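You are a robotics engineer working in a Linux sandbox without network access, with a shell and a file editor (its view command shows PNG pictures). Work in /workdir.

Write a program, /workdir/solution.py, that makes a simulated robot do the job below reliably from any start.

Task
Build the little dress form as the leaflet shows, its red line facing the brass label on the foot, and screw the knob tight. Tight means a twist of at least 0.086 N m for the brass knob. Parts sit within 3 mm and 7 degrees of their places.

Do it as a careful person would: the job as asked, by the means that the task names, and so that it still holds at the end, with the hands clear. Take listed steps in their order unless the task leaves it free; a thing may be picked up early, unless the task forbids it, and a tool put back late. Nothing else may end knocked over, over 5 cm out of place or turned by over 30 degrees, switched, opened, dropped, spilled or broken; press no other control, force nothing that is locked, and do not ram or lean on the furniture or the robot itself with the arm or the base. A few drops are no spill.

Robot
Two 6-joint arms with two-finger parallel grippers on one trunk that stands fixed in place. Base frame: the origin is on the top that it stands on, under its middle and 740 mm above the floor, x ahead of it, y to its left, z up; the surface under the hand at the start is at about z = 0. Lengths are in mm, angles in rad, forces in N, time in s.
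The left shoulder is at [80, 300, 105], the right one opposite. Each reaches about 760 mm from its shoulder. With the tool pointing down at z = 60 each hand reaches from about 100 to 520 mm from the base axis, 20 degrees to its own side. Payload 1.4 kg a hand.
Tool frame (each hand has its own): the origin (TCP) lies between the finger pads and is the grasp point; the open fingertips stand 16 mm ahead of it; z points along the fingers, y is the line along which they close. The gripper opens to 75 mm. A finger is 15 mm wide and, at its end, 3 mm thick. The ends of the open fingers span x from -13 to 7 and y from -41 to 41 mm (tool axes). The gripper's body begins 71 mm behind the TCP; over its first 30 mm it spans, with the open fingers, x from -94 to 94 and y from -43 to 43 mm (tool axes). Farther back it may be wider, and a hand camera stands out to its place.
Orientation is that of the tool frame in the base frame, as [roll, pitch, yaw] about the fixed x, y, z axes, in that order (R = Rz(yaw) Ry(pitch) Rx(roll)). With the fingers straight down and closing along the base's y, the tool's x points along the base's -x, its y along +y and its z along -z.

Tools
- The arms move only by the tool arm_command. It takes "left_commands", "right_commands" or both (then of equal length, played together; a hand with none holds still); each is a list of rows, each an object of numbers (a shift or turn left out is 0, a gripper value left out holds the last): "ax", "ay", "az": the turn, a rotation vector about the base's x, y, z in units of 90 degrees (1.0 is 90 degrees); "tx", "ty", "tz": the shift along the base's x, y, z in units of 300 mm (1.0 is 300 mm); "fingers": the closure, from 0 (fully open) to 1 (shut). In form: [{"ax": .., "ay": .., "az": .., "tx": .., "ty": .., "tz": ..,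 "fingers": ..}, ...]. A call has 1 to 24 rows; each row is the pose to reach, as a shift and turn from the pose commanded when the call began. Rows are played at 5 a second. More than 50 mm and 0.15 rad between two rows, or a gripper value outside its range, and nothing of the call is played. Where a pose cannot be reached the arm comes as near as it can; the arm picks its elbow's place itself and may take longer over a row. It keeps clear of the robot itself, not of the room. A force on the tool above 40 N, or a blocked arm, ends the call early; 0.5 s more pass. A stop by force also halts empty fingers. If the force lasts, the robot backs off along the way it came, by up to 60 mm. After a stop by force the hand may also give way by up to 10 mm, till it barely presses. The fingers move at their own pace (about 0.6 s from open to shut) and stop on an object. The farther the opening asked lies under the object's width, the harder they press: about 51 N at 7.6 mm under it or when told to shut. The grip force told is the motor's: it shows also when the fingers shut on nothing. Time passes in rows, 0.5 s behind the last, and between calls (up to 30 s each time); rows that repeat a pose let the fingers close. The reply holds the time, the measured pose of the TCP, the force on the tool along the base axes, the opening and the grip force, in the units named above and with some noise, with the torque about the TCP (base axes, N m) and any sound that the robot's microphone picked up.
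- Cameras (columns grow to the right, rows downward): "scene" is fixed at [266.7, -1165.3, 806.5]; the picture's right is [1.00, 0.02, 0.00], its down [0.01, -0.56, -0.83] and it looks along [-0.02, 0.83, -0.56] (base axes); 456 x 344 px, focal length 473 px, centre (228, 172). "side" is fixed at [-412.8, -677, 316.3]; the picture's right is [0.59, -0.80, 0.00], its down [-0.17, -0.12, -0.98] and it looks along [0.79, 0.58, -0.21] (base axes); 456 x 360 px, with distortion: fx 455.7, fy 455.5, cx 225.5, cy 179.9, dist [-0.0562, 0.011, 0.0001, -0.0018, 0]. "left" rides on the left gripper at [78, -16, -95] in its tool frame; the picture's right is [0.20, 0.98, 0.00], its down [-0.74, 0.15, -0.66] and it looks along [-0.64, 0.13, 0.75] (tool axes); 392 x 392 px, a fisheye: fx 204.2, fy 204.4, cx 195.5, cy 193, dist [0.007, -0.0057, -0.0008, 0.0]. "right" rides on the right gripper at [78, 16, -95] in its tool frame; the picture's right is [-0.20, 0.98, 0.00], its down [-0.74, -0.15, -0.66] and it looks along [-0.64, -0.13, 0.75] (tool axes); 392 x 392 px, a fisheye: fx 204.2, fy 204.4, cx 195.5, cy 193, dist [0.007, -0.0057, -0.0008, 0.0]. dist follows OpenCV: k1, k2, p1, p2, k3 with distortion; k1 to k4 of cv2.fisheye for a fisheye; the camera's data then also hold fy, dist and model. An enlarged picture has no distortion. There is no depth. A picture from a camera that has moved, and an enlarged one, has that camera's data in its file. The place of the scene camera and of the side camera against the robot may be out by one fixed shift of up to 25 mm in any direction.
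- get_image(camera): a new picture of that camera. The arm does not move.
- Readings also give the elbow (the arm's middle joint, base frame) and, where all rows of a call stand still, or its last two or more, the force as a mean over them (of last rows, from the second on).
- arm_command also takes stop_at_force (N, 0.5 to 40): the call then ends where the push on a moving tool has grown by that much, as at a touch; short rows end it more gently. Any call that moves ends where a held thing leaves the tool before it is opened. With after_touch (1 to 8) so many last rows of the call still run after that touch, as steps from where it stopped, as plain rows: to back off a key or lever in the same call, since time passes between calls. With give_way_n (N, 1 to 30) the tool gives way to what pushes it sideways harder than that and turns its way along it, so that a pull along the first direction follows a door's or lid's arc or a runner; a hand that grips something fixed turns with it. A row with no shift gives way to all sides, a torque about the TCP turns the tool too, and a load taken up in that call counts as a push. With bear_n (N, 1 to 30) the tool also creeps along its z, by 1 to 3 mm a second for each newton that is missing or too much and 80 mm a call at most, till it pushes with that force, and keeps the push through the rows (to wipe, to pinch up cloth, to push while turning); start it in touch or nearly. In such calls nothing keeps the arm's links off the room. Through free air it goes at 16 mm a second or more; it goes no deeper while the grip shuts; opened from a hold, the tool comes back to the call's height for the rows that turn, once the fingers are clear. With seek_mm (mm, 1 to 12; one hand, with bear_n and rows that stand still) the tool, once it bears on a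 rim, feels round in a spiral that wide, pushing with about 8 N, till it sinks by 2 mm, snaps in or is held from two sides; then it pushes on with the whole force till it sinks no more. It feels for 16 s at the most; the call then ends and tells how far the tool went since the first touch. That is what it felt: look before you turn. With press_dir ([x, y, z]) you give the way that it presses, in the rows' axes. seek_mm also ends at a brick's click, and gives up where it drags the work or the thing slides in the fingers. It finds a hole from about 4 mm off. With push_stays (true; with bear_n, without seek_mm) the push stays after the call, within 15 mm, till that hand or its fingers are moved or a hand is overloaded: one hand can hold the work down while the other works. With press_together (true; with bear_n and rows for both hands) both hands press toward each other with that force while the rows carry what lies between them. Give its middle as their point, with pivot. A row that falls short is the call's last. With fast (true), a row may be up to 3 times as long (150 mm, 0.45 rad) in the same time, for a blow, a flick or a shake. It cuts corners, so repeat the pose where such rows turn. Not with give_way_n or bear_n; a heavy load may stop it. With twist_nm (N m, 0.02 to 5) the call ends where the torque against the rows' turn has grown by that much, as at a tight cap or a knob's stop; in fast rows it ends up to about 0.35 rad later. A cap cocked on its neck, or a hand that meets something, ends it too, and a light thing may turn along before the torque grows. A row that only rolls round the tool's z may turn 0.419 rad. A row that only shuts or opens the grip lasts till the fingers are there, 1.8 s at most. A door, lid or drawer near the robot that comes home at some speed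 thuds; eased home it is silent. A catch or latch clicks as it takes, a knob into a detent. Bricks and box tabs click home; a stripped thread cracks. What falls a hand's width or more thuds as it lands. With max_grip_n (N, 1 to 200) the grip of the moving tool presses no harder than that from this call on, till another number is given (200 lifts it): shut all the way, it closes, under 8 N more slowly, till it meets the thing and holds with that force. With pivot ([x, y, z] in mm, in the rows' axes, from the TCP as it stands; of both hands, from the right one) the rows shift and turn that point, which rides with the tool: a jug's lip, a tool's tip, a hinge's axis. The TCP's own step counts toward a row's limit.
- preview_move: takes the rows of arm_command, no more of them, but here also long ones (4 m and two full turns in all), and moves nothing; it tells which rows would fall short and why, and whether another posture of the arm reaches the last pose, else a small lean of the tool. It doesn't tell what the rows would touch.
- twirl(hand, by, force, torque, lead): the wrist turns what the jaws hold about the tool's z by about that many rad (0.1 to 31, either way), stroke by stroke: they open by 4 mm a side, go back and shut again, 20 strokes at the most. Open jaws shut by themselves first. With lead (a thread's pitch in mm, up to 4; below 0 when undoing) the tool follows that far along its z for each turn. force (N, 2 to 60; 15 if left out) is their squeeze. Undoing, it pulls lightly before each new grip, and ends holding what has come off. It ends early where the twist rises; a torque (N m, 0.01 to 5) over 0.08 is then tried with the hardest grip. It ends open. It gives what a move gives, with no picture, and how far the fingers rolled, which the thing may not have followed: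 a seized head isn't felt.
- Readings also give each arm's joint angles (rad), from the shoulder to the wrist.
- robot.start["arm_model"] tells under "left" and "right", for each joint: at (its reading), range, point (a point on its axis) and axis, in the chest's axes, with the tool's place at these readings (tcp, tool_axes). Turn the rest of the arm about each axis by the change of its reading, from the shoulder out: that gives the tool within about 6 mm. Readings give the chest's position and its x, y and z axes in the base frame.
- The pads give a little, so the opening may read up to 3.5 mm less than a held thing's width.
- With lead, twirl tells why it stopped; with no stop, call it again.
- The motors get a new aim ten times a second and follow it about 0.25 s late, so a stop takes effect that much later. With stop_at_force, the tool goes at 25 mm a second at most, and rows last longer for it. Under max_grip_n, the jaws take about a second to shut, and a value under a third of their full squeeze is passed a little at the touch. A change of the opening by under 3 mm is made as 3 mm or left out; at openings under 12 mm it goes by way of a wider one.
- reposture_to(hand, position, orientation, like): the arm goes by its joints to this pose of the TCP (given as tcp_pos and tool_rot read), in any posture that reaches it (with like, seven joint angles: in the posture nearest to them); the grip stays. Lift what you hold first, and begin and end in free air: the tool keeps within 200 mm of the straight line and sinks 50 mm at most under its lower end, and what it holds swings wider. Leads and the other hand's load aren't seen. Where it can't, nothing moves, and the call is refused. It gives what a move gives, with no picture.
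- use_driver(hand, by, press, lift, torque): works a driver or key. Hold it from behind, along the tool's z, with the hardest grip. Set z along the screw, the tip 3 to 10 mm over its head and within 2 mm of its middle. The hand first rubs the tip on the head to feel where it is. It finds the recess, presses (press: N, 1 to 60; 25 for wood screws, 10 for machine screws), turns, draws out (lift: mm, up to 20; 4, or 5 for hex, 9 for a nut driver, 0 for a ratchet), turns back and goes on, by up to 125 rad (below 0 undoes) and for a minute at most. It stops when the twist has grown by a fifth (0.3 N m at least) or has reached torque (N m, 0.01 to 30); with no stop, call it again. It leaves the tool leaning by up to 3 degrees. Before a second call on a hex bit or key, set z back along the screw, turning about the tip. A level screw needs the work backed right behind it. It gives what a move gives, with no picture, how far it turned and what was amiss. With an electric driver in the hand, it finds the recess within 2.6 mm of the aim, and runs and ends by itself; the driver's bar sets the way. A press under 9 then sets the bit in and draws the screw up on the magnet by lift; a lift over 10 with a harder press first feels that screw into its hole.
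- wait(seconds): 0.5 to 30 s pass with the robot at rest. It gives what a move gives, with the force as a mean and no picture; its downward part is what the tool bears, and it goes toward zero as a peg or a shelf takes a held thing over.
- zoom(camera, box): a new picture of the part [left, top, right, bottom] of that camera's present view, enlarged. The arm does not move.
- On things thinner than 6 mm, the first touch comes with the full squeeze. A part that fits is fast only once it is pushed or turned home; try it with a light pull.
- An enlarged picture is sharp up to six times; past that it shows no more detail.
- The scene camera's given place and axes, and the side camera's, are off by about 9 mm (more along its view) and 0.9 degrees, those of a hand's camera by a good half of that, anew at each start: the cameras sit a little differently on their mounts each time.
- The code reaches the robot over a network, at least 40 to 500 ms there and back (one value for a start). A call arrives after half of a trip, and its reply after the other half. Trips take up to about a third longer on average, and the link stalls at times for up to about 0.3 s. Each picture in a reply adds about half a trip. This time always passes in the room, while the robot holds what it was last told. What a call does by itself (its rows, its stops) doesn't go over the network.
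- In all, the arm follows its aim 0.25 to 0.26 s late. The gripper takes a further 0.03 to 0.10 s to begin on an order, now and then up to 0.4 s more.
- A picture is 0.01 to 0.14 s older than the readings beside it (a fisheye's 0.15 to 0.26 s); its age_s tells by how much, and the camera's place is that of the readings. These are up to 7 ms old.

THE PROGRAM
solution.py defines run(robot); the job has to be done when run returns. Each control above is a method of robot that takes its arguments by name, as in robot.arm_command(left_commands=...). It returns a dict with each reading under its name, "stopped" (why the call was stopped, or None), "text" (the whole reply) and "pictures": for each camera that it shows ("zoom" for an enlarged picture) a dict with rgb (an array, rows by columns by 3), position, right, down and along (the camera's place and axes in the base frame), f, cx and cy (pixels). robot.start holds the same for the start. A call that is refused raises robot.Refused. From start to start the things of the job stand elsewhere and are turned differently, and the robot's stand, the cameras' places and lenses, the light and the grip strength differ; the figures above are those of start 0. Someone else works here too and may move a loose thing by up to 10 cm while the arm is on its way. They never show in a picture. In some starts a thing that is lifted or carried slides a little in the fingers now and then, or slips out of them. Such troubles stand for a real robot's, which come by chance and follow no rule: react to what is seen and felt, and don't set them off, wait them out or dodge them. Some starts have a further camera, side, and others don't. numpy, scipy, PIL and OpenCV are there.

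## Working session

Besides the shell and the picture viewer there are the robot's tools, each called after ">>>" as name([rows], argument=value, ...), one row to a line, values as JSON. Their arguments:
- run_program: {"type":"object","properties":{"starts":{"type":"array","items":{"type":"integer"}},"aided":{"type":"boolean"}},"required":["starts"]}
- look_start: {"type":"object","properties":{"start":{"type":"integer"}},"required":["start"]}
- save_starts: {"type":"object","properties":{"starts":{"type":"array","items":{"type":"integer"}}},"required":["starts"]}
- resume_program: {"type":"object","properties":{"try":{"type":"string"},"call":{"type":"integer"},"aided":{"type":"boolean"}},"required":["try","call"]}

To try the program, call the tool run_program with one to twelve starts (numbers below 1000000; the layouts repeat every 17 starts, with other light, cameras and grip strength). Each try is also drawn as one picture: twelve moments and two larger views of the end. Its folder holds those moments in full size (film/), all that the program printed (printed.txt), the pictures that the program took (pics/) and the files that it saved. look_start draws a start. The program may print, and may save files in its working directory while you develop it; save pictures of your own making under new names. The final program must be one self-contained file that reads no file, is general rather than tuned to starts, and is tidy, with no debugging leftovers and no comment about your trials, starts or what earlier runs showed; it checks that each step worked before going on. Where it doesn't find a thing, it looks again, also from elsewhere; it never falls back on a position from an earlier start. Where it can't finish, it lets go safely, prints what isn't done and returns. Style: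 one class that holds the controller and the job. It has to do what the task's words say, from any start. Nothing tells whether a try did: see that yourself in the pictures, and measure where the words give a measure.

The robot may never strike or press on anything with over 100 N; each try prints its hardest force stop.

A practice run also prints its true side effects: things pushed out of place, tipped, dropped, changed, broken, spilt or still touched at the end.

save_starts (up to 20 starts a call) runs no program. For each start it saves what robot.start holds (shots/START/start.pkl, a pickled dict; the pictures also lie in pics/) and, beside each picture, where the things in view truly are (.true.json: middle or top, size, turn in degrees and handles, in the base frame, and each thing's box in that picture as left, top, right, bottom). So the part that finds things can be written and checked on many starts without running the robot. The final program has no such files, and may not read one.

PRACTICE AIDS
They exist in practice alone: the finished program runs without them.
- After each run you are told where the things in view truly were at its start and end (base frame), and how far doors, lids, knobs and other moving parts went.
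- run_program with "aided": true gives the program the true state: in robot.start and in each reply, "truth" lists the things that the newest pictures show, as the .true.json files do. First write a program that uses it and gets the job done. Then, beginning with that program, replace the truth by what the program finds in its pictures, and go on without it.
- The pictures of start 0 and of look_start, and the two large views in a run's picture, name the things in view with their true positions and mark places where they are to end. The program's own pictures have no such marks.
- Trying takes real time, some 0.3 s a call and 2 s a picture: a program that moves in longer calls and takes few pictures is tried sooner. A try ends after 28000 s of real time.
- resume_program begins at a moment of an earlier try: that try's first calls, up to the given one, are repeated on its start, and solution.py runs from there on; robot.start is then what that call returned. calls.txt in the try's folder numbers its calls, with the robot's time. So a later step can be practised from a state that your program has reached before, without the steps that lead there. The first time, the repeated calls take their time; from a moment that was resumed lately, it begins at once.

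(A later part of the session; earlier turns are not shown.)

```bash
cd /workdir; cat src/g_handle.py src/h_job.py src/z_run.py
```

```text
    # ------------------------------------------------------------ handling parts

    def hold(self, name, hand):
        """Notes that a part now rides with a tool."""
        (tool, of_tool), (part, of_part) = self.tool(hand), self.part(name)
        frame = inverse(tool) @ part
        self.believe(name, frame, IN_JAWS, of_part - adjoint(inverse(frame)) @ of_tool)
        self.holder[name], self.rested[name] = hand, part

    def let_go(self, name):
        frame, jacobian = self.part(name)
        self.believe(name, frame, np.zeros(6), jacobian)
        hand = self.holder.pop(name)
        self.set_jaws(hand, opening(self.gap(hand)))

    def lose(self, name):
        """Forgets where a part is, but for a hint where to look first."""
        self.hints[name] = self.part(name)[0][:3, 3]
        if name in self.holder:
            self.set_jaws(self.holder.pop(name), OPEN_GAP)
        for lost in self.built if name == 'foot' else [name]:
            del self.poses[lost]

    def lift(self, hand, height):
        return any(self.glide(hand, at(z=share * height) @ self.tool(hand)[0], 5, learn=0) for share in (1, 0.6, 0.3))

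    def back_off(self, hand):
        tool = self.tool(hand)[0]
        return any(self.glide(hand, at(z=lift) @ tool @ at(z=-35), learn=0) for lift in (30, 12, 0))

    def reach_for(self, hand, tool):
        return any(self.travel(hand, self.angles_to(hand, at(z=lift) @ tool @ at(z=-35))) for lift in (30, 12, 0))

    def still_held(self, name):
        """Measures how a part sits in the jaws now; it is given up as lost if they are empty."""
        hand = self.holder[name]
        if self.gap(hand) < 2 or self.reading[hand + '_finger_force'] < 0.5:
            self.lose(name)
            return False
        for scale in (0.6, 5):
            self.doubt(name, scale * IN_JAWS)
            if self.look_at(hand, [name], self.corners(name, 3 * scale + 6))[0]:
                break
        return True

    def bring(self, name, frame):
        """Carries a held part to a pose in free air, going on if it has only slid in the jaws."""
        hand = self.holder[name]
        for _ in range(3):
            around = {n: f[:2, 3] for n, f in self.poses.items() if n != name}
            arrived = self.approach(hand, frame @ inverse(self.poses[name]))
            if not self.still_held(name) or any(n not in self.poses or np.hypot(*(self.poses[n][:2, 3] - xy)) > 15
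                                                for n, xy in around.items()):
                return False
            if arrived:
                return True
        return False

    def confirm(self, hand, name):
        """Measures a loose part closely; it is given up as lost if it is not near where it was."""
        for shift in (0.5, 5):
            self.doubt(name, on_table(self.poses[name], shift, shift / 50))
            if self.look_at(hand, [name], self.corners(name, 5 + shift))[0]:
                return True
        self.lose(name)
        return False

    def close_on(self, hand, width):
        self.set_jaws(hand, 0, 30)
        return -9 < self.gap(hand) - width < 3

    def close_on_felt(self, hand):
        """Seeks the opening at which the ring is held, but not squashed so that its bore would bind."""
        gap = FELT_GAP
        for _ in range(12):
            self.set_jaws(hand, gap, 30)
            excess = self.reading[hand + '_finger_force'] - 1.55
            if abs(excess) < 0.6:
                return True
            gap += np.clip(excess / 4, -0.4, 0.4)
            self.set_jaws(hand, FELT_GAP + 10)
        return False

    def pick(self, name, plan):
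        hand = plan.hand

        def grip(height):
            return at(z=height) @ self.poses[name] @ plan.grip

        self.park(self.other(hand))
        self.set_jaws(hand, opening(plan.width))
        if not (self.approach(hand, grip(HOVER)) and self.confirm(hand, name)):
            return False
        if not (self.glide(hand, grip(HOVER - 10)) and self.glide(hand, grip(7), rest=2)
                and self.confirm(hand, name) and self.glide(hand, grip(0), 4)):
            self.back_off(hand)
            return False
        if not (self.close_on_felt(hand) if name == 'ring' else self.close_on(hand, plan.width)):
            self.set_jaws(hand, opening(plan.width))
            self.doubt(name, [3, 3, 0, 0, 0, 0.1])
            self.back_off(hand)
            return False
        self.hold(name, hand)
        self.glide(hand, at(z=HOVER) @ self.tool(hand)[0])
        return self.still_held(name)

    def set_down(self, name, place):
        hand = self.holder[name]
        if not (self.bring(name, at(z=HOVER) @ place) and self.glide(hand, at(z=8) @ place @ inverse(self.poses[name]), 10)):
            return False
        for _ in range(4):
            if self.press(hand, DOWN, 4, 2) < 8:
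                break
        self.let_go(name)
        self.believe(name, place, on_table(place, 2, 0.04))
        self.back_off(hand)
        self.regain(hand)
        return True

    def put_aside(self, name):
        """Sets a held part down where it came from, or else in a free place that the hand reaches."""
        hand, home = self.holder[name], self.rested[name]
        places = list(self.free_places(name))
        places = np.array([home] + places if home[2, 3] < 20 and self.room_at(name, home[:3, 3]) > 30 else places)
        places = (places[:, None] @ at(yaw=np.arange(0, 360 if name in ROUND else 1, 15) * DEG)).reshape(-1, 4, 4)
        scores = self.rate(hand, places @ inverse(self.poses[name]), [0, HOVER], opening(self.gap(hand)), near=[])
        require(scores.max() > 0, f'there is no place to set the {name} down')
        return self.set_down(name, places[np.argmax(np.minimum(scores, 0.4))])

    # ------------------------------------------------------------ building

    def watch_from_aside(self, hand, target, postures=()):
        """Brings the other hand's camera to see a point at right angles to this hand's; returns the hands that see it."""
        across = unit(np.cross(self.tool(hand, True)[0][:3, 3] - target, [0, 0, 1]))
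        found = self.take_view(self.other(hand), target + np.array([[0, 0, -25], [0, 0, 20]]), (-25, 60), (125, 420),
                               lambda toward: 1.5 * np.abs(toward @ across) + toward[:, 2].clip(max=0.1), postures)
        return [hand, self.other(hand)] if found else [hand]

    def watch(self, name, hands):
        """Measures a held part against the one whose peg takes it; true if a camera saw both."""
        peg = PEG[name]
        tip = self.poses[peg] @ at(z=PEG_TIP[peg])
        around = carry(tip, np.array([[0, 0, -50.0]])) if peg in ('foot', 'shoulder') else self.corners(peg)
        pictures = {hand: self.picture(hand, np.vstack([self.corners(name), around])) for hand in hands}
        for fine in (False, True):
            self.doubt(name, 0.05 * IN_JAWS)
            self.doubt(peg, ON_STACK * (0.01 if peg == 'foot' else 0.2 if fine and peg == 'shoulder' else 0.05))
            seen = [[self.measure(n, hand, pictures[hand], fine=fine) for n in (name, peg)] for hand in hands]
        return any(map(all, seen))

    def align(self, name, turn, hands):
        """Steers a held part until it hangs just over its peg; every approach scatters, so it may take many."""
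        def goal(height):
            seat, tip = self.seat(name)
            return seat @ at(z=tip + height, yaw=turn)

        def misplaced(height):
            miss = step_of(inverse(goal(height)) @ self.part(name)[0])
            off = np.hypot(*miss[:2]) + 4 * np.hypot(*miss[3:5]) + (name not in ROUND) * 8 * abs(miss[5])
            return max(off, abs(miss[2]) / 4)

        for attempt in range(40):
            allowed = 0.5 + 0.015 * attempt
            if attempt and misplaced(7.5) < allowed + 0.2:
                self.press(hands[0], unit((goal(1) - self.part(name)[0])[:3, 3]), 2, 2)
            if attempt % 8 == 0 or misplaced(2.5) < allowed:
                if not self.watch(name, hands):
                    self.doubt(PEG[name], ON_STACK)
                    if not (self.still_held(name) and self.watch(name, hands)):
                        return False
                if attempt and misplaced(2.5) < allowed + 0.1:
                    return True
            if not self.settle(hands[0], goal(7.5) @ inverse(self.poses[name]), max(0.3, 1 / (attempt + 1))):
                return False
        return False

    def lower(self, name, turn):
        """Slides an aligned part down its peg, twisting it a little if it catches; false if it does not go on."""
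        hand = self.holder[name]
        seat, tip = self.seat(name)

        def height():
            return (inverse(seat) @ self.part(name)[0])[2, 3]

        def aside():
            return np.hypot(*(inverse(seat) @ self.part(name)[0])[:2, 3])

        def onward(rows, force):
            return self.press(hand, unit((seat @ at(z=height() - 25) - self.part(name)[0])[:3, 3]), rows, force)

        onward(3, 2)
        for twist in [0] if name in ROUND else [0, 2.5, -2.5, 4, -4]:
            if height() > tip - ENTERED and aside() < 2.5:
                self.glide(hand, seat @ at(z=tip - 4.5, yaw=turn + twist * DEG) @ inverse(self.poses[name]), 3, learn=0)
                if tip - ENTERED < height() < tip - 2.3:
                    onward(2, 2)
        if height() > tip - ENTERED or aside() > 3.5:
            return False
        while height() > 1 and aside() < 4.5 and onward(int(np.clip(height() / 3.2 + 1, 2, 6)), 3) > 1:
            pass
        return aside() < 4.5 or height() < tip - 7

    def expect_seated(self, name):
        seat, (peg, of_peg) = self.seat(name)[0], self.part(PEG[name])
        self.believe(name, seat, [0.5, 0.5, 2.5, 0.03, 0.03, 0.03], adjoint(inverse(seat) @ peg) @ of_peg)

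    def seek_on_stack(self, name, hands):
        """Measures a part that may lie on the stack; it counts as missing if it is not seen there."""
        self.expect_seated(name)
        for spread in (0, 1):
            self.doubt(name, spread * np.array([3, 3, 12, 0.12, 0.12, 0.1]))
            pictures = {hand: self.picture(hand, self.corners(name, 12 + 20 * spread)) for hand in hands}
            for hand, picture in pictures.items():
                self.measure(PEG[name], hand, picture)
            if any([self.measure(name, hand, picture, 0.65) for hand, picture in pictures.items()]):
                return
        del self.poses[name]

    def seated(self, name):
        """Whether a part lies properly on the one below it; the knob at first rests on the end of its thread."""
        miss = step_of(inverse(self.seat(name)[0]) @ self.poses[name])
        return np.hypot(*miss[:2]) < 2 and -1.5 < miss[2] < (7.5 if name == 'knob' else 1.5) and np.hypot(*miss[3:5]) < 0.05

    def put_on(self, name):
        """Carries a held part to the stack and sets it on its peg."""
        hand = self.holder[name]
        seat, tip = self.seat(name)
        turns = self.spins(name, seat)
        tools = seat @ at(yaw=turns) @ inverse(self.poses[name])
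        scores = self.rate(hand, tools, [0, tip + ARRIVAL[-1]], opening(self.gap(hand)), near=self.built[-2:] + [PEG[name]])
        turn = turns[scores.argmax()]
        stops = seat @ at(z=tip + ARRIVAL, yaw=turn)
        room = room_in_joints(self.angles_to(hand, stops @ inverse(self.poses[name])))
        if not self.bring(name, stops[np.argmax(room.clip(max=0.05))]):
            return
        hands = self.watch_from_aside(hand, (seat @ at(z=tip))[:3, 3])
        for _ in range(6):
            if not self.align(name, turn, hands):
                break
            if self.lower(name, turn):
                self.hints[name] = seat[:3, 3]
                self.let_go(name)
                self.back_off(hand)
                self.regain(hand)
                return self.seek_on_stack(name, hands)
            self.lift(hand, 12)
            self.regain(hand)
            self.doubt(name, 0.5 * IN_JAWS)
            self.doubt(PEG[name], ON_STACK * (PEG[name] != 'foot'))
        self.lift(hand, 25)

    # ------------------------------------------------------------ screwing the knob

    def longest_stroke(self):
        """The hand, and its tool's poses against the upright knob, for the longest clockwise swing round it."""
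        strokes = []
        for hand in SIDES:
            for tilt in (80, 70, 90):
                tools = at(z=GRIP['knob'][0]) @ pointing(np.arange(180, -180, -5) * DEG, tilt * DEG) @ at(z=-9)
                able = self.rate(hand, at(*self.poses['knob'][:3, 3]) @ tools, [-5, 5], KNOB_GAP,
                                 near=['shoulder', 'neck', 'disc'], moved='knob') > 0.5
                strokes += [(hand, tools[first:last]) for first, last in runs_of(able)]
        hand, tools = max(strokes, key=lambda stroke: len(stroke[1]), default=(None, ()))
        require(len(tools) > 11, 'neither hand can turn the knob')
        spare = max(2, (len(tools) - 19) // 2)
        return hand, tools[spare:-spare]

    def knob_gap(self, hands):
        """Measures the top of the stack; returns the gap under the knob."""
        for spread in (0.5, 2, 5):
            for name in ORDER[-4:]:
                self.doubt(name, [spread, spread, spread / (1 if name == 'knob' else 10), 0.004, 0.004, 0.03])
            points = np.vstack([self.corners('knob'), self.corners('neck')])
            if any([all(self.look_at(hand, ['disc', 'neck', 'knob'], points)) for hand in hands]):
                return (inverse(self.poses['disc']) @ self.poses['knob'])[2, 3] - HEIGHT['disc']
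        raise Unfinished('the knob is not seen on its stud')

    def swing(self, hand, tools, pace=30, **options):
        """Moves a tool through poses that are given against the knob."""
        return self.follow(hand, list(self.angles_to(hand, at(*self.poses['knob'][:3, 3]) @ tools)), pace, **options)

    def go_to_knob(self, hand, tool):
        self.set_jaws(hand, KNOB_GAP)
        self.park(self.other(hand))
        require(self.reach_for(hand, at(*self.poses['knob'][:3, 3]) @ tool), 'there is no way to the knob')
        self.knob_gap([hand])
        self.glide(hand, at(*self.poses['knob'][:3, 3]) @ tool)

    def screw(self, hand, tools):
        """Turns the knob stroke by stroke, until it is down on the disc and has twice resisted the twist."""
        knob, middle = at(*self.poses['knob'][:3, 3]), len(tools) // 2
        self.go_to_knob(hand, tools[middle])
        hands = self.watch_from_aside(hand, knob[:3, 3], self.angles_to(hand, knob @ tools[::3]))
        lead = at(z=np.linspace(0, -0.3, len(tools)))
        reached, resisted = middle, 0
        for _ in range(900 // len(tools)):
            self.swing(hand, tools[reached::-1], 45)
            gap = self.knob_gap(hands)
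            self.swing(hand, tools[:1], 4)
            self.set_jaws(hand, 0, 30)
            if self.swing(hand, lead @ tools, learn=0, twist_nm=TWIST) and self.reading[hand + '_wrist_torque'][2] < 0.18:
                reached, resisted = len(tools) - 1, 0
            else:
                turned = np.abs(self.angles_to(hand, knob @ tools) - self.arms[hand].angles).sum(1).argmin()
                reached, resisted = max(0, turned - 3), resisted + (gap < 1)
                self.swing(hand, tools[reached:turned + 1][::-1], learn=0)
            self.set_jaws(hand, KNOB_GAP)
            if resisted == 2:
                return self.swing(hand, tools[np.linspace(reached, middle, 5).astype(int)])
        raise Unfinished('the knob does not get tight')

    def twists(self, hands):
        """Measures the whole stack from aside; returns by how much each keyed part is turned against the foot."""
        foot = self.poses['foot']

        def shows_turns(toward):
            x, y = unit(toward[:, :2] @ foot[:2, :2]).T
            return np.abs(x * y) * 2 + (y < -0.4) - np.abs(toward[:, 2] - 0.35)

        for hand in hands:
            if self.take_view(hand, (foot @ at(z=[10, 120, 230]))[:, :3, 3], (5, 50), (220, 420), shows_turns):
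                self.doubt('foot', on_table(foot, 1, 0.04))
                for name in KEYED:
                    self.doubt(name, [0.6, 0.6, 0.05, 0.002, 0.002, 0.1])
                if all([all(self.look_at(hand, names)) for names in (['foot'], KEYED[:3], KEYED[3:5], KEYED[5:])]):
                    turns = np.array([yaw_of(inverse(self.poses['foot']) @ self.poses[name]) for name in KEYED])
                    return wrapped(2 * turns) / 2
            self.park(hand)
        raise Unfinished('the stack cannot be seen for the last check')

    def straighten(self, hand, tool):
        """Screwing twists the stack by the play of its tenons; rocking the knob less and less takes that out."""
        for allowed in (4, 4.5, 5, 5.5, 6, 6):
            self.back_off(hand)
            self.park(hand)
            turns = self.twists([self.other(hand), hand] * 3)
            if np.abs(turns).max() < allowed * DEG:
                return
            self.go_to_knob(hand, tool)
            self.knob_gap([hand])
            self.swing(hand, tool[None], 4)
            self.set_jaws(hand, 0, 10)
            stops = np.array([turns[-1], 13 * DEG, -9 * DEG, 4.5 * DEG, 0]) - turns[-1]
            for first, last in zip(stops, stops[1:]):
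                self.swing(hand, at(yaw=np.linspace(first, last, 8)[1:]) @ tool, learn=0)
            self.set_jaws(hand, KNOB_GAP)
            self.swing(hand, at(yaw=np.linspace(stops[-1], 0, 5)) @ tool)
        raise Unfinished('the sections are not in line')

    # ------------------------------------------------------------ the job

    def add(self, name):
        """Takes a part from the table and sets it on the stack; after a failed step it starts anew."""
        for _ in range(16):
            self.find_missing()
            if name in self.holder:
                self.put_aside(name)
            elif self.seated(name):
                self.built.append(name)
                return
            else:
                plan = self.plan(name)
                require(plan, f'neither hand can bring the {name} to the stack')
                if not self.pick(name, plan):
                    continue
                if plan.place is None:
                    self.put_on(name)
                else:
                    self.set_down(name, plan.place)
        raise Unfinished(f'the {name} does not go on')

    def build(self):
        if not self.poses:
            self.survey()
        for name in ORDER[len(self.built):]:
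            self.add(name)
        hand, tools = self.longest_stroke()
        self.screw(hand, tools)
        self.straighten(hand, tools[len(tools) // 2])

    def withdraw(self):
        """Sets down whatever is still held, and takes both hands out of the way."""
        for name in list(self.holder):
            self.put_aside(name)
        for hand in SIDES:
            if hand not in self.holder.values():
                self.set_jaws(hand, opening(self.gap(hand)))
                if self.clearance(hand, self.arms[hand].angles[None], self.gap(hand))[0] < 20:
                    self.back_off(hand)
                self.park(hand)


def run(robot):
    job = DressForm(robot)
    for step in (job.build, job.withdraw):
        try:
            step()
        except (Unfinished, robot.Refused) as trouble:
            left = [name for name in ORDER if name not in job.built]
            print(f'Not done: {trouble}.', f'Not on the stack: {", ".join(left)}.' if left else '')
```

```bash
cd /workdir; sed -n 283,380p src/d_core.py; sed -n 1,16p src/e_plan.py; cat dev/trace.py dev/tools.py dev/full.py; cat mk mkr lg ed.py
```

```text
            draws = mean + self.random.normal(size=(tries, 6)) @ scatter
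            draws[0] = mean
            pixels = project(picture, carry(frame @ pose(draws @ root.T), edges.point)).swapaxes(0, 1)
            step = max(1.3, width * size) * edges.normal[:, None]
            inside, outside = sample(picture.colour, pixels - step), sample(picture.colour, pixels + step)
            beyond = np.where((edges.outer < 0)[:, None], 1 - likeness(outside, edges.inner),
                              likeness(outside, edges.outer))
            scores = (likeness(inside, edges.inner) * (0.3 + 0.7 * beyond)).mean(0)
            best = np.argsort(0.002 * (draws ** 2).sum(1) - scores)[:max(8, tries // 30)]
            mean = draws[best[0]]
            scatter = np.linalg.cholesky(np.cov(draws[best].T) * 0.7 + 1e-6 * np.eye(6)).T
        return root @ mean, scores[best[0]]

    def match(self, name, frame, cov, picture, blockers, change):
        """Fits a part's edges to a picture, starting from a change of its pose."""
        scale = 1.0 if picture.lens is None else 0.6
        for reach, blur in ((9, 3.5), (5, 1.8), (4, 1.1)):
            edges = self.edges(name, frame @ pose(change), picture, blockers, 260)
            if edges is None:
                return None
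            offsets, scores = find_edges(picture, edges, max(3, int(reach * scale)))
            blur, start, rows = max(0.8, blur * scale), change, np.arange(len(offsets))
            for _ in range(4):
                moved = edges.jacobian @ (change - start)
                weights = scores * np.exp(-0.5 * ((offsets - moved[:, None]) / blur) ** 2)
                best = weights.argmax(1)
                trust = weights[rows, best] / (weights.sum(1) + 0.08)
                weighted = edges.jacobian.T * trust / (2 * blur ** 2)
                information = weighted @ edges.jacobian
                pull = weighted @ (offsets[rows, best] + edges.jacobian @ start)
                change = cov @ np.linalg.solve(np.eye(6) + information @ cov, pull)
        return Record(change=change, information=information, pull=pull, edges=edges, trust=trust,
                      quality=(trust > 0.4).mean(), share=edges.share)

    def in_view(self, name, hand):
        """A part's pose in a camera's frame, and how that depends on the filter's state."""
        (camera, of_camera), (part, of_part) = self.tool(hand, True), self.part(name)
        frame = inverse(camera) @ part
        return frame, of_part - adjoint(inverse(frame)) @ of_camera

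    def leeway(self, name):
        """How far a part may have been shifted unnoticed."""
        if name in self.holder:
            return 4 * IN_JAWS
        return ON_STACK if name in self.built[1:] else on_table(self.poses[name], 4, 0.08)

    def measure(self, name, hand, picture, least=0.55, fine=False):
        """Measures a part in a picture: True if it is there, False if not, and None if it is hidden.

        A fine measurement only refines the pose, and of the mounted shoulder it takes the stud alone.
        """
        frame, jacobian = self.in_view(name, hand)
        cov, blockers = jacobian @ self.cov @ jacobian.T, self.blockers(hand, name)
        shape = 'stud' if fine and name == 'shoulder' and name in self.built else name
        edges = self.edges(shape, frame, picture, blockers, 70)
        if edges is None:
            return None
        unsure = np.sqrt(np.median(((edges.jacobian @ cov) * edges.jacobian).sum(1)))
        if shape == name and edges.share < (0.2 if unsure > 3 else 0.05):
            return None

        def best_fit(cov, searches):
            starts = [np.zeros(6)] + [self.search(shape, frame, cov, picture, blockers)[0] for _ in range(searches)]
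            fits = [self.match(shape, frame, cov, picture, blockers, start) for start in starts]
            return max(filter(None, fits), key=lambda fit: fit.quality, default=Record(quality=0))

        fit = best_fit(cov, int(unsure > 1.2))
        if fit.quality < 0.85 and edges.share > 0.15 and not fine:
            shifted = best_fit(cov + np.diag(self.leeway(name) ** 2), 2)
            if shifted.quality > max(fit.quality + 0.13, least + 0.15):
                self.doubt(name, self.leeway(name))
                fit = shifted
        if fit.quality < least:
            return False if edges.share > 0.25 else None
        self.absorb(fit, jacobian)
        return True

    def absorb(self, fit, jacobian):
        soften = inverse(np.eye(6) + fit.information * SHAPE_SPREAD ** 2)
        self.update(jacobian, soften @ fit.information, soften @ fit.pull)

    def look_at(self, hand, names, points=None):
        """Measures parts in one enlarged picture, which shows these points or else the whole parts."""
        if points is None:
            points = np.vstack([self.corners(name) for name in names])
        picture = self.picture(hand, points)
        return [self.measure(name, hand, picture) for name in names]

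    def corners(self, name, margin=4):
        points = np.vstack([solid.points for solid in self.shapes[name]])
        box = np.meshgrid(*zip(points.min(0) - margin, points.max(0) + margin))
        return carry(self.part(name)[0], np.stack(box, -1).reshape(-1, 3))

    # ------------------------------------------------------------ finding free ways

    @staticmethod
    def other(hand):
        return 'left' if hand == 'right' else 'right'

    def balls(self, hand, angles, gap=OPEN_GAP, loaded=True):
        """Where the balls of an arm, and of what it holds, truly are at these readings."""
        errors = self.arms[hand].errors
        load = [np.c_[carry(self.poses[name], balls[:, :3]), balls[:, 3]] for name, holder in self.holder.items()
                if holder == hand and loaded for balls in map(filling, self.shapes[name])]
        middles, radii = arm_balls(hand, angles + bent_by(errors, angles), gap, load)
        return carry(stand_of(hand, errors), middles), radii

    def clearance(self, hand, angles, gap=OPEN_GAP, near=None, moved=None, partner=None):

import time
LOG=open('log.txt','w',buffering=1)
VIEWS=open('views.pkl','wb')
def log(*a): print(*a,file=LOG)
class Counted:
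    def __init__(s,robot): s._r=robot;s.calls=0;s.start=robot.start;s.Refused=robot.Refused
    def __getattr__(s,k):
        def f(**a):
            s.calls+=1;return getattr(s._r,k)(**a)
        return f
SKIP=('send','take_reading','settle','robot','reading','last','fits','tried','shapes','finger','palm','line','views','older','used')
class Traced(DressForm):
    def __init__(s,robot):
        super().__init__(Counted(robot))
        if 'STATE' in globals():
            import base64,zlib
            s.robot.calls,d=pickle.loads(zlib.decompress(base64.b64decode(STATE)));s.__dict__.update(d)
    def mark(s):
        import zlib
        open('state%d.pkl'%s.robot.calls,'wb').write(zlib.compress(pickle.dumps((s.robot.calls,{k:v for k,v in s.__dict__.items() if k not in SKIP}))));return '#%d'%s.robot.calls
    depth=0;shots=0;keep=True;fits=[];last=None;line=[]
    def say(s,*a):
        s.flush();log('%6.0f'%s.reading['clock'],' '*s.depth+' '.join(str(x) for x in a))
    def flush(s,keep=0):
        if s.last is not None: s.last.fits,s.last.line=s.fits,s.line;s.older=s.older+[s.last]
        s.last=None;s.fits=[];s.line=[]
        while len(s.older)>keep:
            p=s.older[0];s.older=s.older[1:]
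            if s.keep: cv2.imwrite('p%03d.jpg'%p.shot,drawn(p,p.fits)[...,::-1],[1,88])
            log('      ',' '*s.depth+'p%03d'%p.shot,' '.join(p.line))
    older=[]
    def picture(s,hand,points=None):
        s.flush(1);s.shots+=1;s.last=super().picture(hand,points);s.last.shot=s.shots;s.last.call=s.robot.calls;s.line=[hand[0]];return s.last
    def match(s,*a):
        f=super().match(*a);s.tried.append(f);return f
    tried=[];record=True
    def measure(s,name,hand,picture,least=0.55,fine=False):
        shape='stud' if fine and name=='shoulder' and name in s.built else None;s.tried=[];s.used=None;s.jumped=False
        if s.record:
            frame,J=s.in_view(name,hand);ids={id(x):(n,i) for n,v in s.shapes.items() for i,x in enumerate(v) if n!='stud'};ids[id(s.finger)]='finger';ids[id(s.palm)]='palm'
            rec=(picture.call,name,shape,hand,name in s.holder,frame,J@s.cov@J.T,[(ids[id(x)],b.astype(np.float32),g) for x,b,g in s.blockers(hand,name)],s.arms[hand].table,s.leeway(name))
        s.inside=True;r=super().measure(name,hand,picture,least,fine);s.inside=False
        f=s.used or max([f for f in s.tried if f],key=lambda f:f.quality,default=None)
        if f and s.record and picture.lens is None: pickle.dump(rec+(f.quality,f.change),VIEWS);VIEWS.flush()
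        if f:
            if picture is s.last: s.fits=[g for g in s.fits if getattr(g,'name',0)!=name]+[f]
            else: picture.fits=[g for g in picture.fits if getattr(g,'name',0)!=name]+[f]
            f.name=name;(s.line if picture is s.last else picture.line).append('%s%s %.2f'%({True:'~' if s.jumped else '',False:'!',None:'?'}[r],(shape or name)[:4],f.quality))
        return r
    inside=False
    def doubt(s,name,spread):
        s.jumped=s.inside;super().doubt(name,spread)
    def absorb(s,fit,J):
        s.used=fit;super().absorb(fit,J)
    def take_reading(s,reply):
        super().take_reading(reply)
        if reply.get('stopped'): s.say('STOPPED',reply['stopped'])
        if 'out of reach' in reply['text']: s.say('OUT OF REACH')
        for l in reply['text'].split('\n'):
            if 'sound' in l.lower() or 'heard' in l.lower(): s.say('SOUND',l[:150])
    def rel(s,name):
        return (step_of(inverse(s.seat(name)[0])@s.part(name)[0]@at(yaw=0 if name not in ROUND+('plate',) else -np.round(yaw_of(inverse(s.seat(name)[0])@s.part(name)[0])/(15*DEG))*15*DEG))*[1,1,1,57.3,57.3,57.3])
    def watch(s,name,hands):
        r=super().watch(name,hands);s.say('watch',r,s.rel(name),'F',s.reading[hands[0]+'_contact_force']);return r
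    def seek_on_stack(s,name,hands):
        super().seek_on_stack(name,hands);s.say('seated',name in s.poses and s.seated(name),name in s.poses and s.rel(name))
    def set_jaws(s,hand,gap,force=200):
        r=super().set_jaws(hand,gap,force)
        if force<100: s.say('gap',s.gap(hand),s.reading[hand+'_finger_force'])
        return r
    def press(s,hand,*a,**k):
        r=super().press(hand,*a,**k);n=[n for n in s.holder if s.holder[n]==hand];s.say('press',a[1:],k or '','%.1f'%r,n and 'foot' in s.poses and s.rel(n[0]),'F',s.reading[hand+'_contact_force']);return r
    def glide(s,hand,tool,pace=15.,**k):
        r=super().glide(hand,tool,pace,**k);n=[n for n in s.holder if s.holder[n]==hand]
        if pace==3 or not r: s.say('glide',r,n and 'foot' in s.poses and s.rel(n[0]),'F',s.reading[hand+'_contact_force'])
        return r
    def plan(s,name):
        m=s.mark();p=super().plan(name)
        s.say('plan',name,m,s.poses[name][:3,3],p and '%s tilt %d w %.0f score %.2f'%(p.hand,180-tilt_of(p.grip)/DEG,p.width,p.score),p and p.place is not None and p.place[:2,3]);return p
def traced(name,always):
    f=getattr(DressForm,name)
    def g(s,*a,**k):
        if always: s.say(name,*[x for x in a if isinstance(x,str)],s.mark());s.depth+=1
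        r=f(s,*a,**k)
        if always: s.depth-=1
        if r is False or (r is None and name in('viewpoint','route')): s.say(name,'FAILED',*[x for x in a if isinstance(x,str)])
        return r
    setattr(Traced,name,g)
for n in 'pick set_down put_on lose survey screw'.split():
    if hasattr(DressForm,n): traced(n,True)
for n in 'move settle align lower still_held take_view route confirm'.split():
    if hasattr(DressForm,n): traced(n,False)
def logged(name,fmt):
    f=getattr(DressForm,name)
    def g(s,*a,**k):
        r=f(s,*a,**k);x=fmt(s,r,a,k)
        if x: s.say(name,*x)
        return r
    setattr(Traced,name,g)
logged('knob_gap',lambda s,r,a,k:['%.2f'%r,s.poses['knob'][:3,3],len(a[0])])
logged('twists',lambda s,r,a,k:[r/DEG,'foot %.1f'%(yaw_of(s.poses['foot'])/DEG),(inverse(s.poses['foot'])@s.poses['shoulder'])[:2,3]])
logged('swing',lambda s,r,a,k:'twist_nm' in k and [r,s.reading[a[0]+'_wrist_torque'],s.reading[a[0]+'_contact_force'],s.mark()])
traced('straighten',True)
def _fit_anew(s,name,spot,hand,picture):
    s.tried=[];t=DressForm.fit_anew(s,name,spot,hand,picture)
    if t.quality>.5: s.fits.append(t.fit)
    s.line.append('<%s %d,%d q%.2f f%.1f%s>'%(name[:4],*spot,t.quality,t.front,'' if t.clear else '?'));return t
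Traced.fit_anew=_fit_anew
logged('map_table',lambda s,r,a,k:[s.wall,np.array(s.cards).tolist()])
_move=Traced.move
def _move2(s,hand,goal,pace=40.):
    r=_move(s,hand,goal,pace)
    if r:
        e=s.arms[hand].errors;d=(true_tool(hand,s.arms[hand].angles,e)-true_tool(hand,goal,e))[:3,3]
        if np.linalg.norm(d)>7: s.say('arrive',hand,d)
    return r
Traced.move=_move2

import pickle
np.set_printoptions(precision=2, suppress=True, linewidth=200)
LONG={'iron foot':'foot','felt ring':'ring','turned sleeve':'sleeve','oval plate':'plate','neck disc':'disc','brass knob':'knob'}
def short(n): return LONG.get(n,n.split()[0])
def truth_pose(t):
    T=at(*t['centre'],yaw=t['yaw']*DEG)
    if t['name']=='brass knob': return T@at(yaw=-90*DEG)@at(roll=90*DEG)@at(z=-14)
    T[2,3]=0;return T
def save(name,rgb): cv2.imwrite(name+'.png',rgb[...,::-1])
def drawn(pic,fits,scale=2):
    im=cv2.resize(pic.rgb,None,fx=scale,fy=scale,interpolation=cv2.INTER_CUBIC)
    for f in fits:
        if f is None: continue
        for u,w in zip(f.edges.pixel,f.trust):
            cv2.circle(im,tuple(np.round(((u+.5)*scale-.5)*16).astype(int).tolist()),14,(0,255,0) if w>.4 else (255,0,255),-1,cv2.LINE_AA,4)
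    return im
def aided_init(s):
    for t in s.robot.start['truth']:
        n=short(t['name'])
        if n in ORDER: s.believe(n,truth_pose(t),[1.5,1.5,.05,.001,.001,.02] if n!='knob' else [1.5,.05,1.5,.001,.1,.001])
    for h,arm in s.arms.items():
        d=s.robot.start['pictures'][h];arm.table=np.median(log_colour(d['rgb'])[30:150,60:330].reshape(-1,3),0);arm.lens=as_picture(d,arm.table);del arm.lens.rgb,arm.lens.colour
def look_all(s,h,tag=None):
    pic=s.picture(h);F=[];out=[]
    for n in sorted(s.poses,key=lambda n:np.linalg.norm(s.in_view(n,h)[0][:3,3])/max(x.radius for x in s.shapes[n])):
        s.fit=None;r=s.measure(n,h,pic)
        if r is not None: F.append(s.fit);out.append('%s%s %.2f'%('' if r else '!',n,s.fit.quality if s.fit else -1))
    if tag: save(tag,drawn(pic,F));print(tag,' '.join(out))
    return pic
def goto(s,h,T,**k):
    q=s.angles_to(h,T)
    if room_in_joints(q)<.02: return False
    return s.follow(h,[q],**k)
def line(s,h,T,**k):
    q=s.line_to(h,T)
    if room_in_joints(q).min()<.02: print('unreachable line',h,T[:3,3],q[-1]);return False
    return s.follow(h,q,**k)
def calib(s):
    for h in SIDES:
        s.regain(h);g=SIDES[h];look_all(s,h)
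        for i,(p,yaw,tilt) in enumerate([((330,300,230),0,25),((350,150,220),-50,30),((350,380,220),40,30),((300,120,200),-20,15),((380,280,200),-80,45),((300,330,250),0,30)]):
            goto(s,h,at(p[0],p[1]*g,p[2])@pointing(yaw*DEG*g,tilt*DEG));look_all(s,h)
def box(s,n,pad=6):
    P=np.vstack([x.points for x in s.shapes[n]]);lo,hi=P.min(0)-pad,P.max(0)+pad
    return carry(s.part(n)[0],np.array([[x,y,z] for x in(lo[0],hi[0]) for y in(lo[1],hi[1]) for z in(lo[2],hi[2])]))
def hold(s,h,n,spread=(1,1,1,.02,.02,.03)):
    tool,jt=s.tool(h);part,jp=s.part(n);rel=inverse(tool)@part
    s.believe(n,rel,spread,jp-adjoint(inverse(rel))@jt);s.holder[n]=h
def letgo(s,n,spread=(1,1,1,.01,.01,.03)):
    part,jp=s.part(n);s.believe(n,part,spread,jp);del s.holder[n]
def aided_cards(s):
    s.cards=[]
    for t in s.robot.start['truth']:
        if t['size'][0]>200:
            w=t['size'][0]/2
            for a in np.linspace(-w,w,5)[:-1]:
                P=carry(at(*t['centre'],yaw=t['yaw']*DEG),np.array([[a,-t['size'][1]/2,0],[a+w/2,-t['size'][1]/2,0]]));s.cards.append((P[:,0].min(),P[:,1].min(),P[:,1].max()))

def truths(s):
    return {short(t['name']):t for cam in ('scene',) for t in s.robot.get_image(camera=cam).get('truth',[])}
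class Full(Traced):
    def lose(s,name):
        t=truths(s).get(name);s.say('TRUE',name,'held' if name in s.holder else '',s.part(name)[0][:3,3],t and (t['centre'],t['yaw'],'tilt',t['tilt']));super().lose(name)
def run(robot):
    s=Full(robot);t=time.process_time()
    for step in (s.build,s.withdraw):
        try: step()
        except (Unfinished,robot.Refused) as e: print('NOT DONE',e);s.say('NOT DONE',e)
    s.say('end',s.mark(),'cpu %d'%(time.process_time()-t))
#!/bin/bash
cat src/[a-z]_*.py "$@" > solution.py
#!/bin/bash
# mkr RUN START CALL files...
d=$(printf 'runs/%03d_start%s' $1 $2); c=$3; shift 3
./mk "$@"; echo "STATE='$(base64 -w0 $d/state$c.pkl)'" >> solution.py
#!/bin/bash
# lg RUN START [pattern]
grep -v '^ *p[0-9]' $(printf 'runs/%03d_start%s' $1 $2)/log.txt | grep -E "${3:-.}" | cut -c1-${W:-125}
import re
def sub(path, old, new):
    t=open(path).read(); assert t.count(old)==1,(path,old,t.count(old)); open(path,'w').write(t.replace(old,new))
def method(path,name,new):
    t=open(path).read()
    m=re.search(r'    def %s\(.*?(?=\n    def |\n    @static|\n    # ---|\Z)'%name,t,re.S);assert m,name
    open(path,'w').write(t[:m.start()]+(new.strip('\n')+'\n' if new else '')+t[m.end()+(not new):])
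A,B,C,D,E,F,G,H='src/a_head.py src/b_math.py src/c_shape.py src/d_core.py src/e_plan.py src/f_find.py src/g_handle.py src/h_job.py'.split()
```

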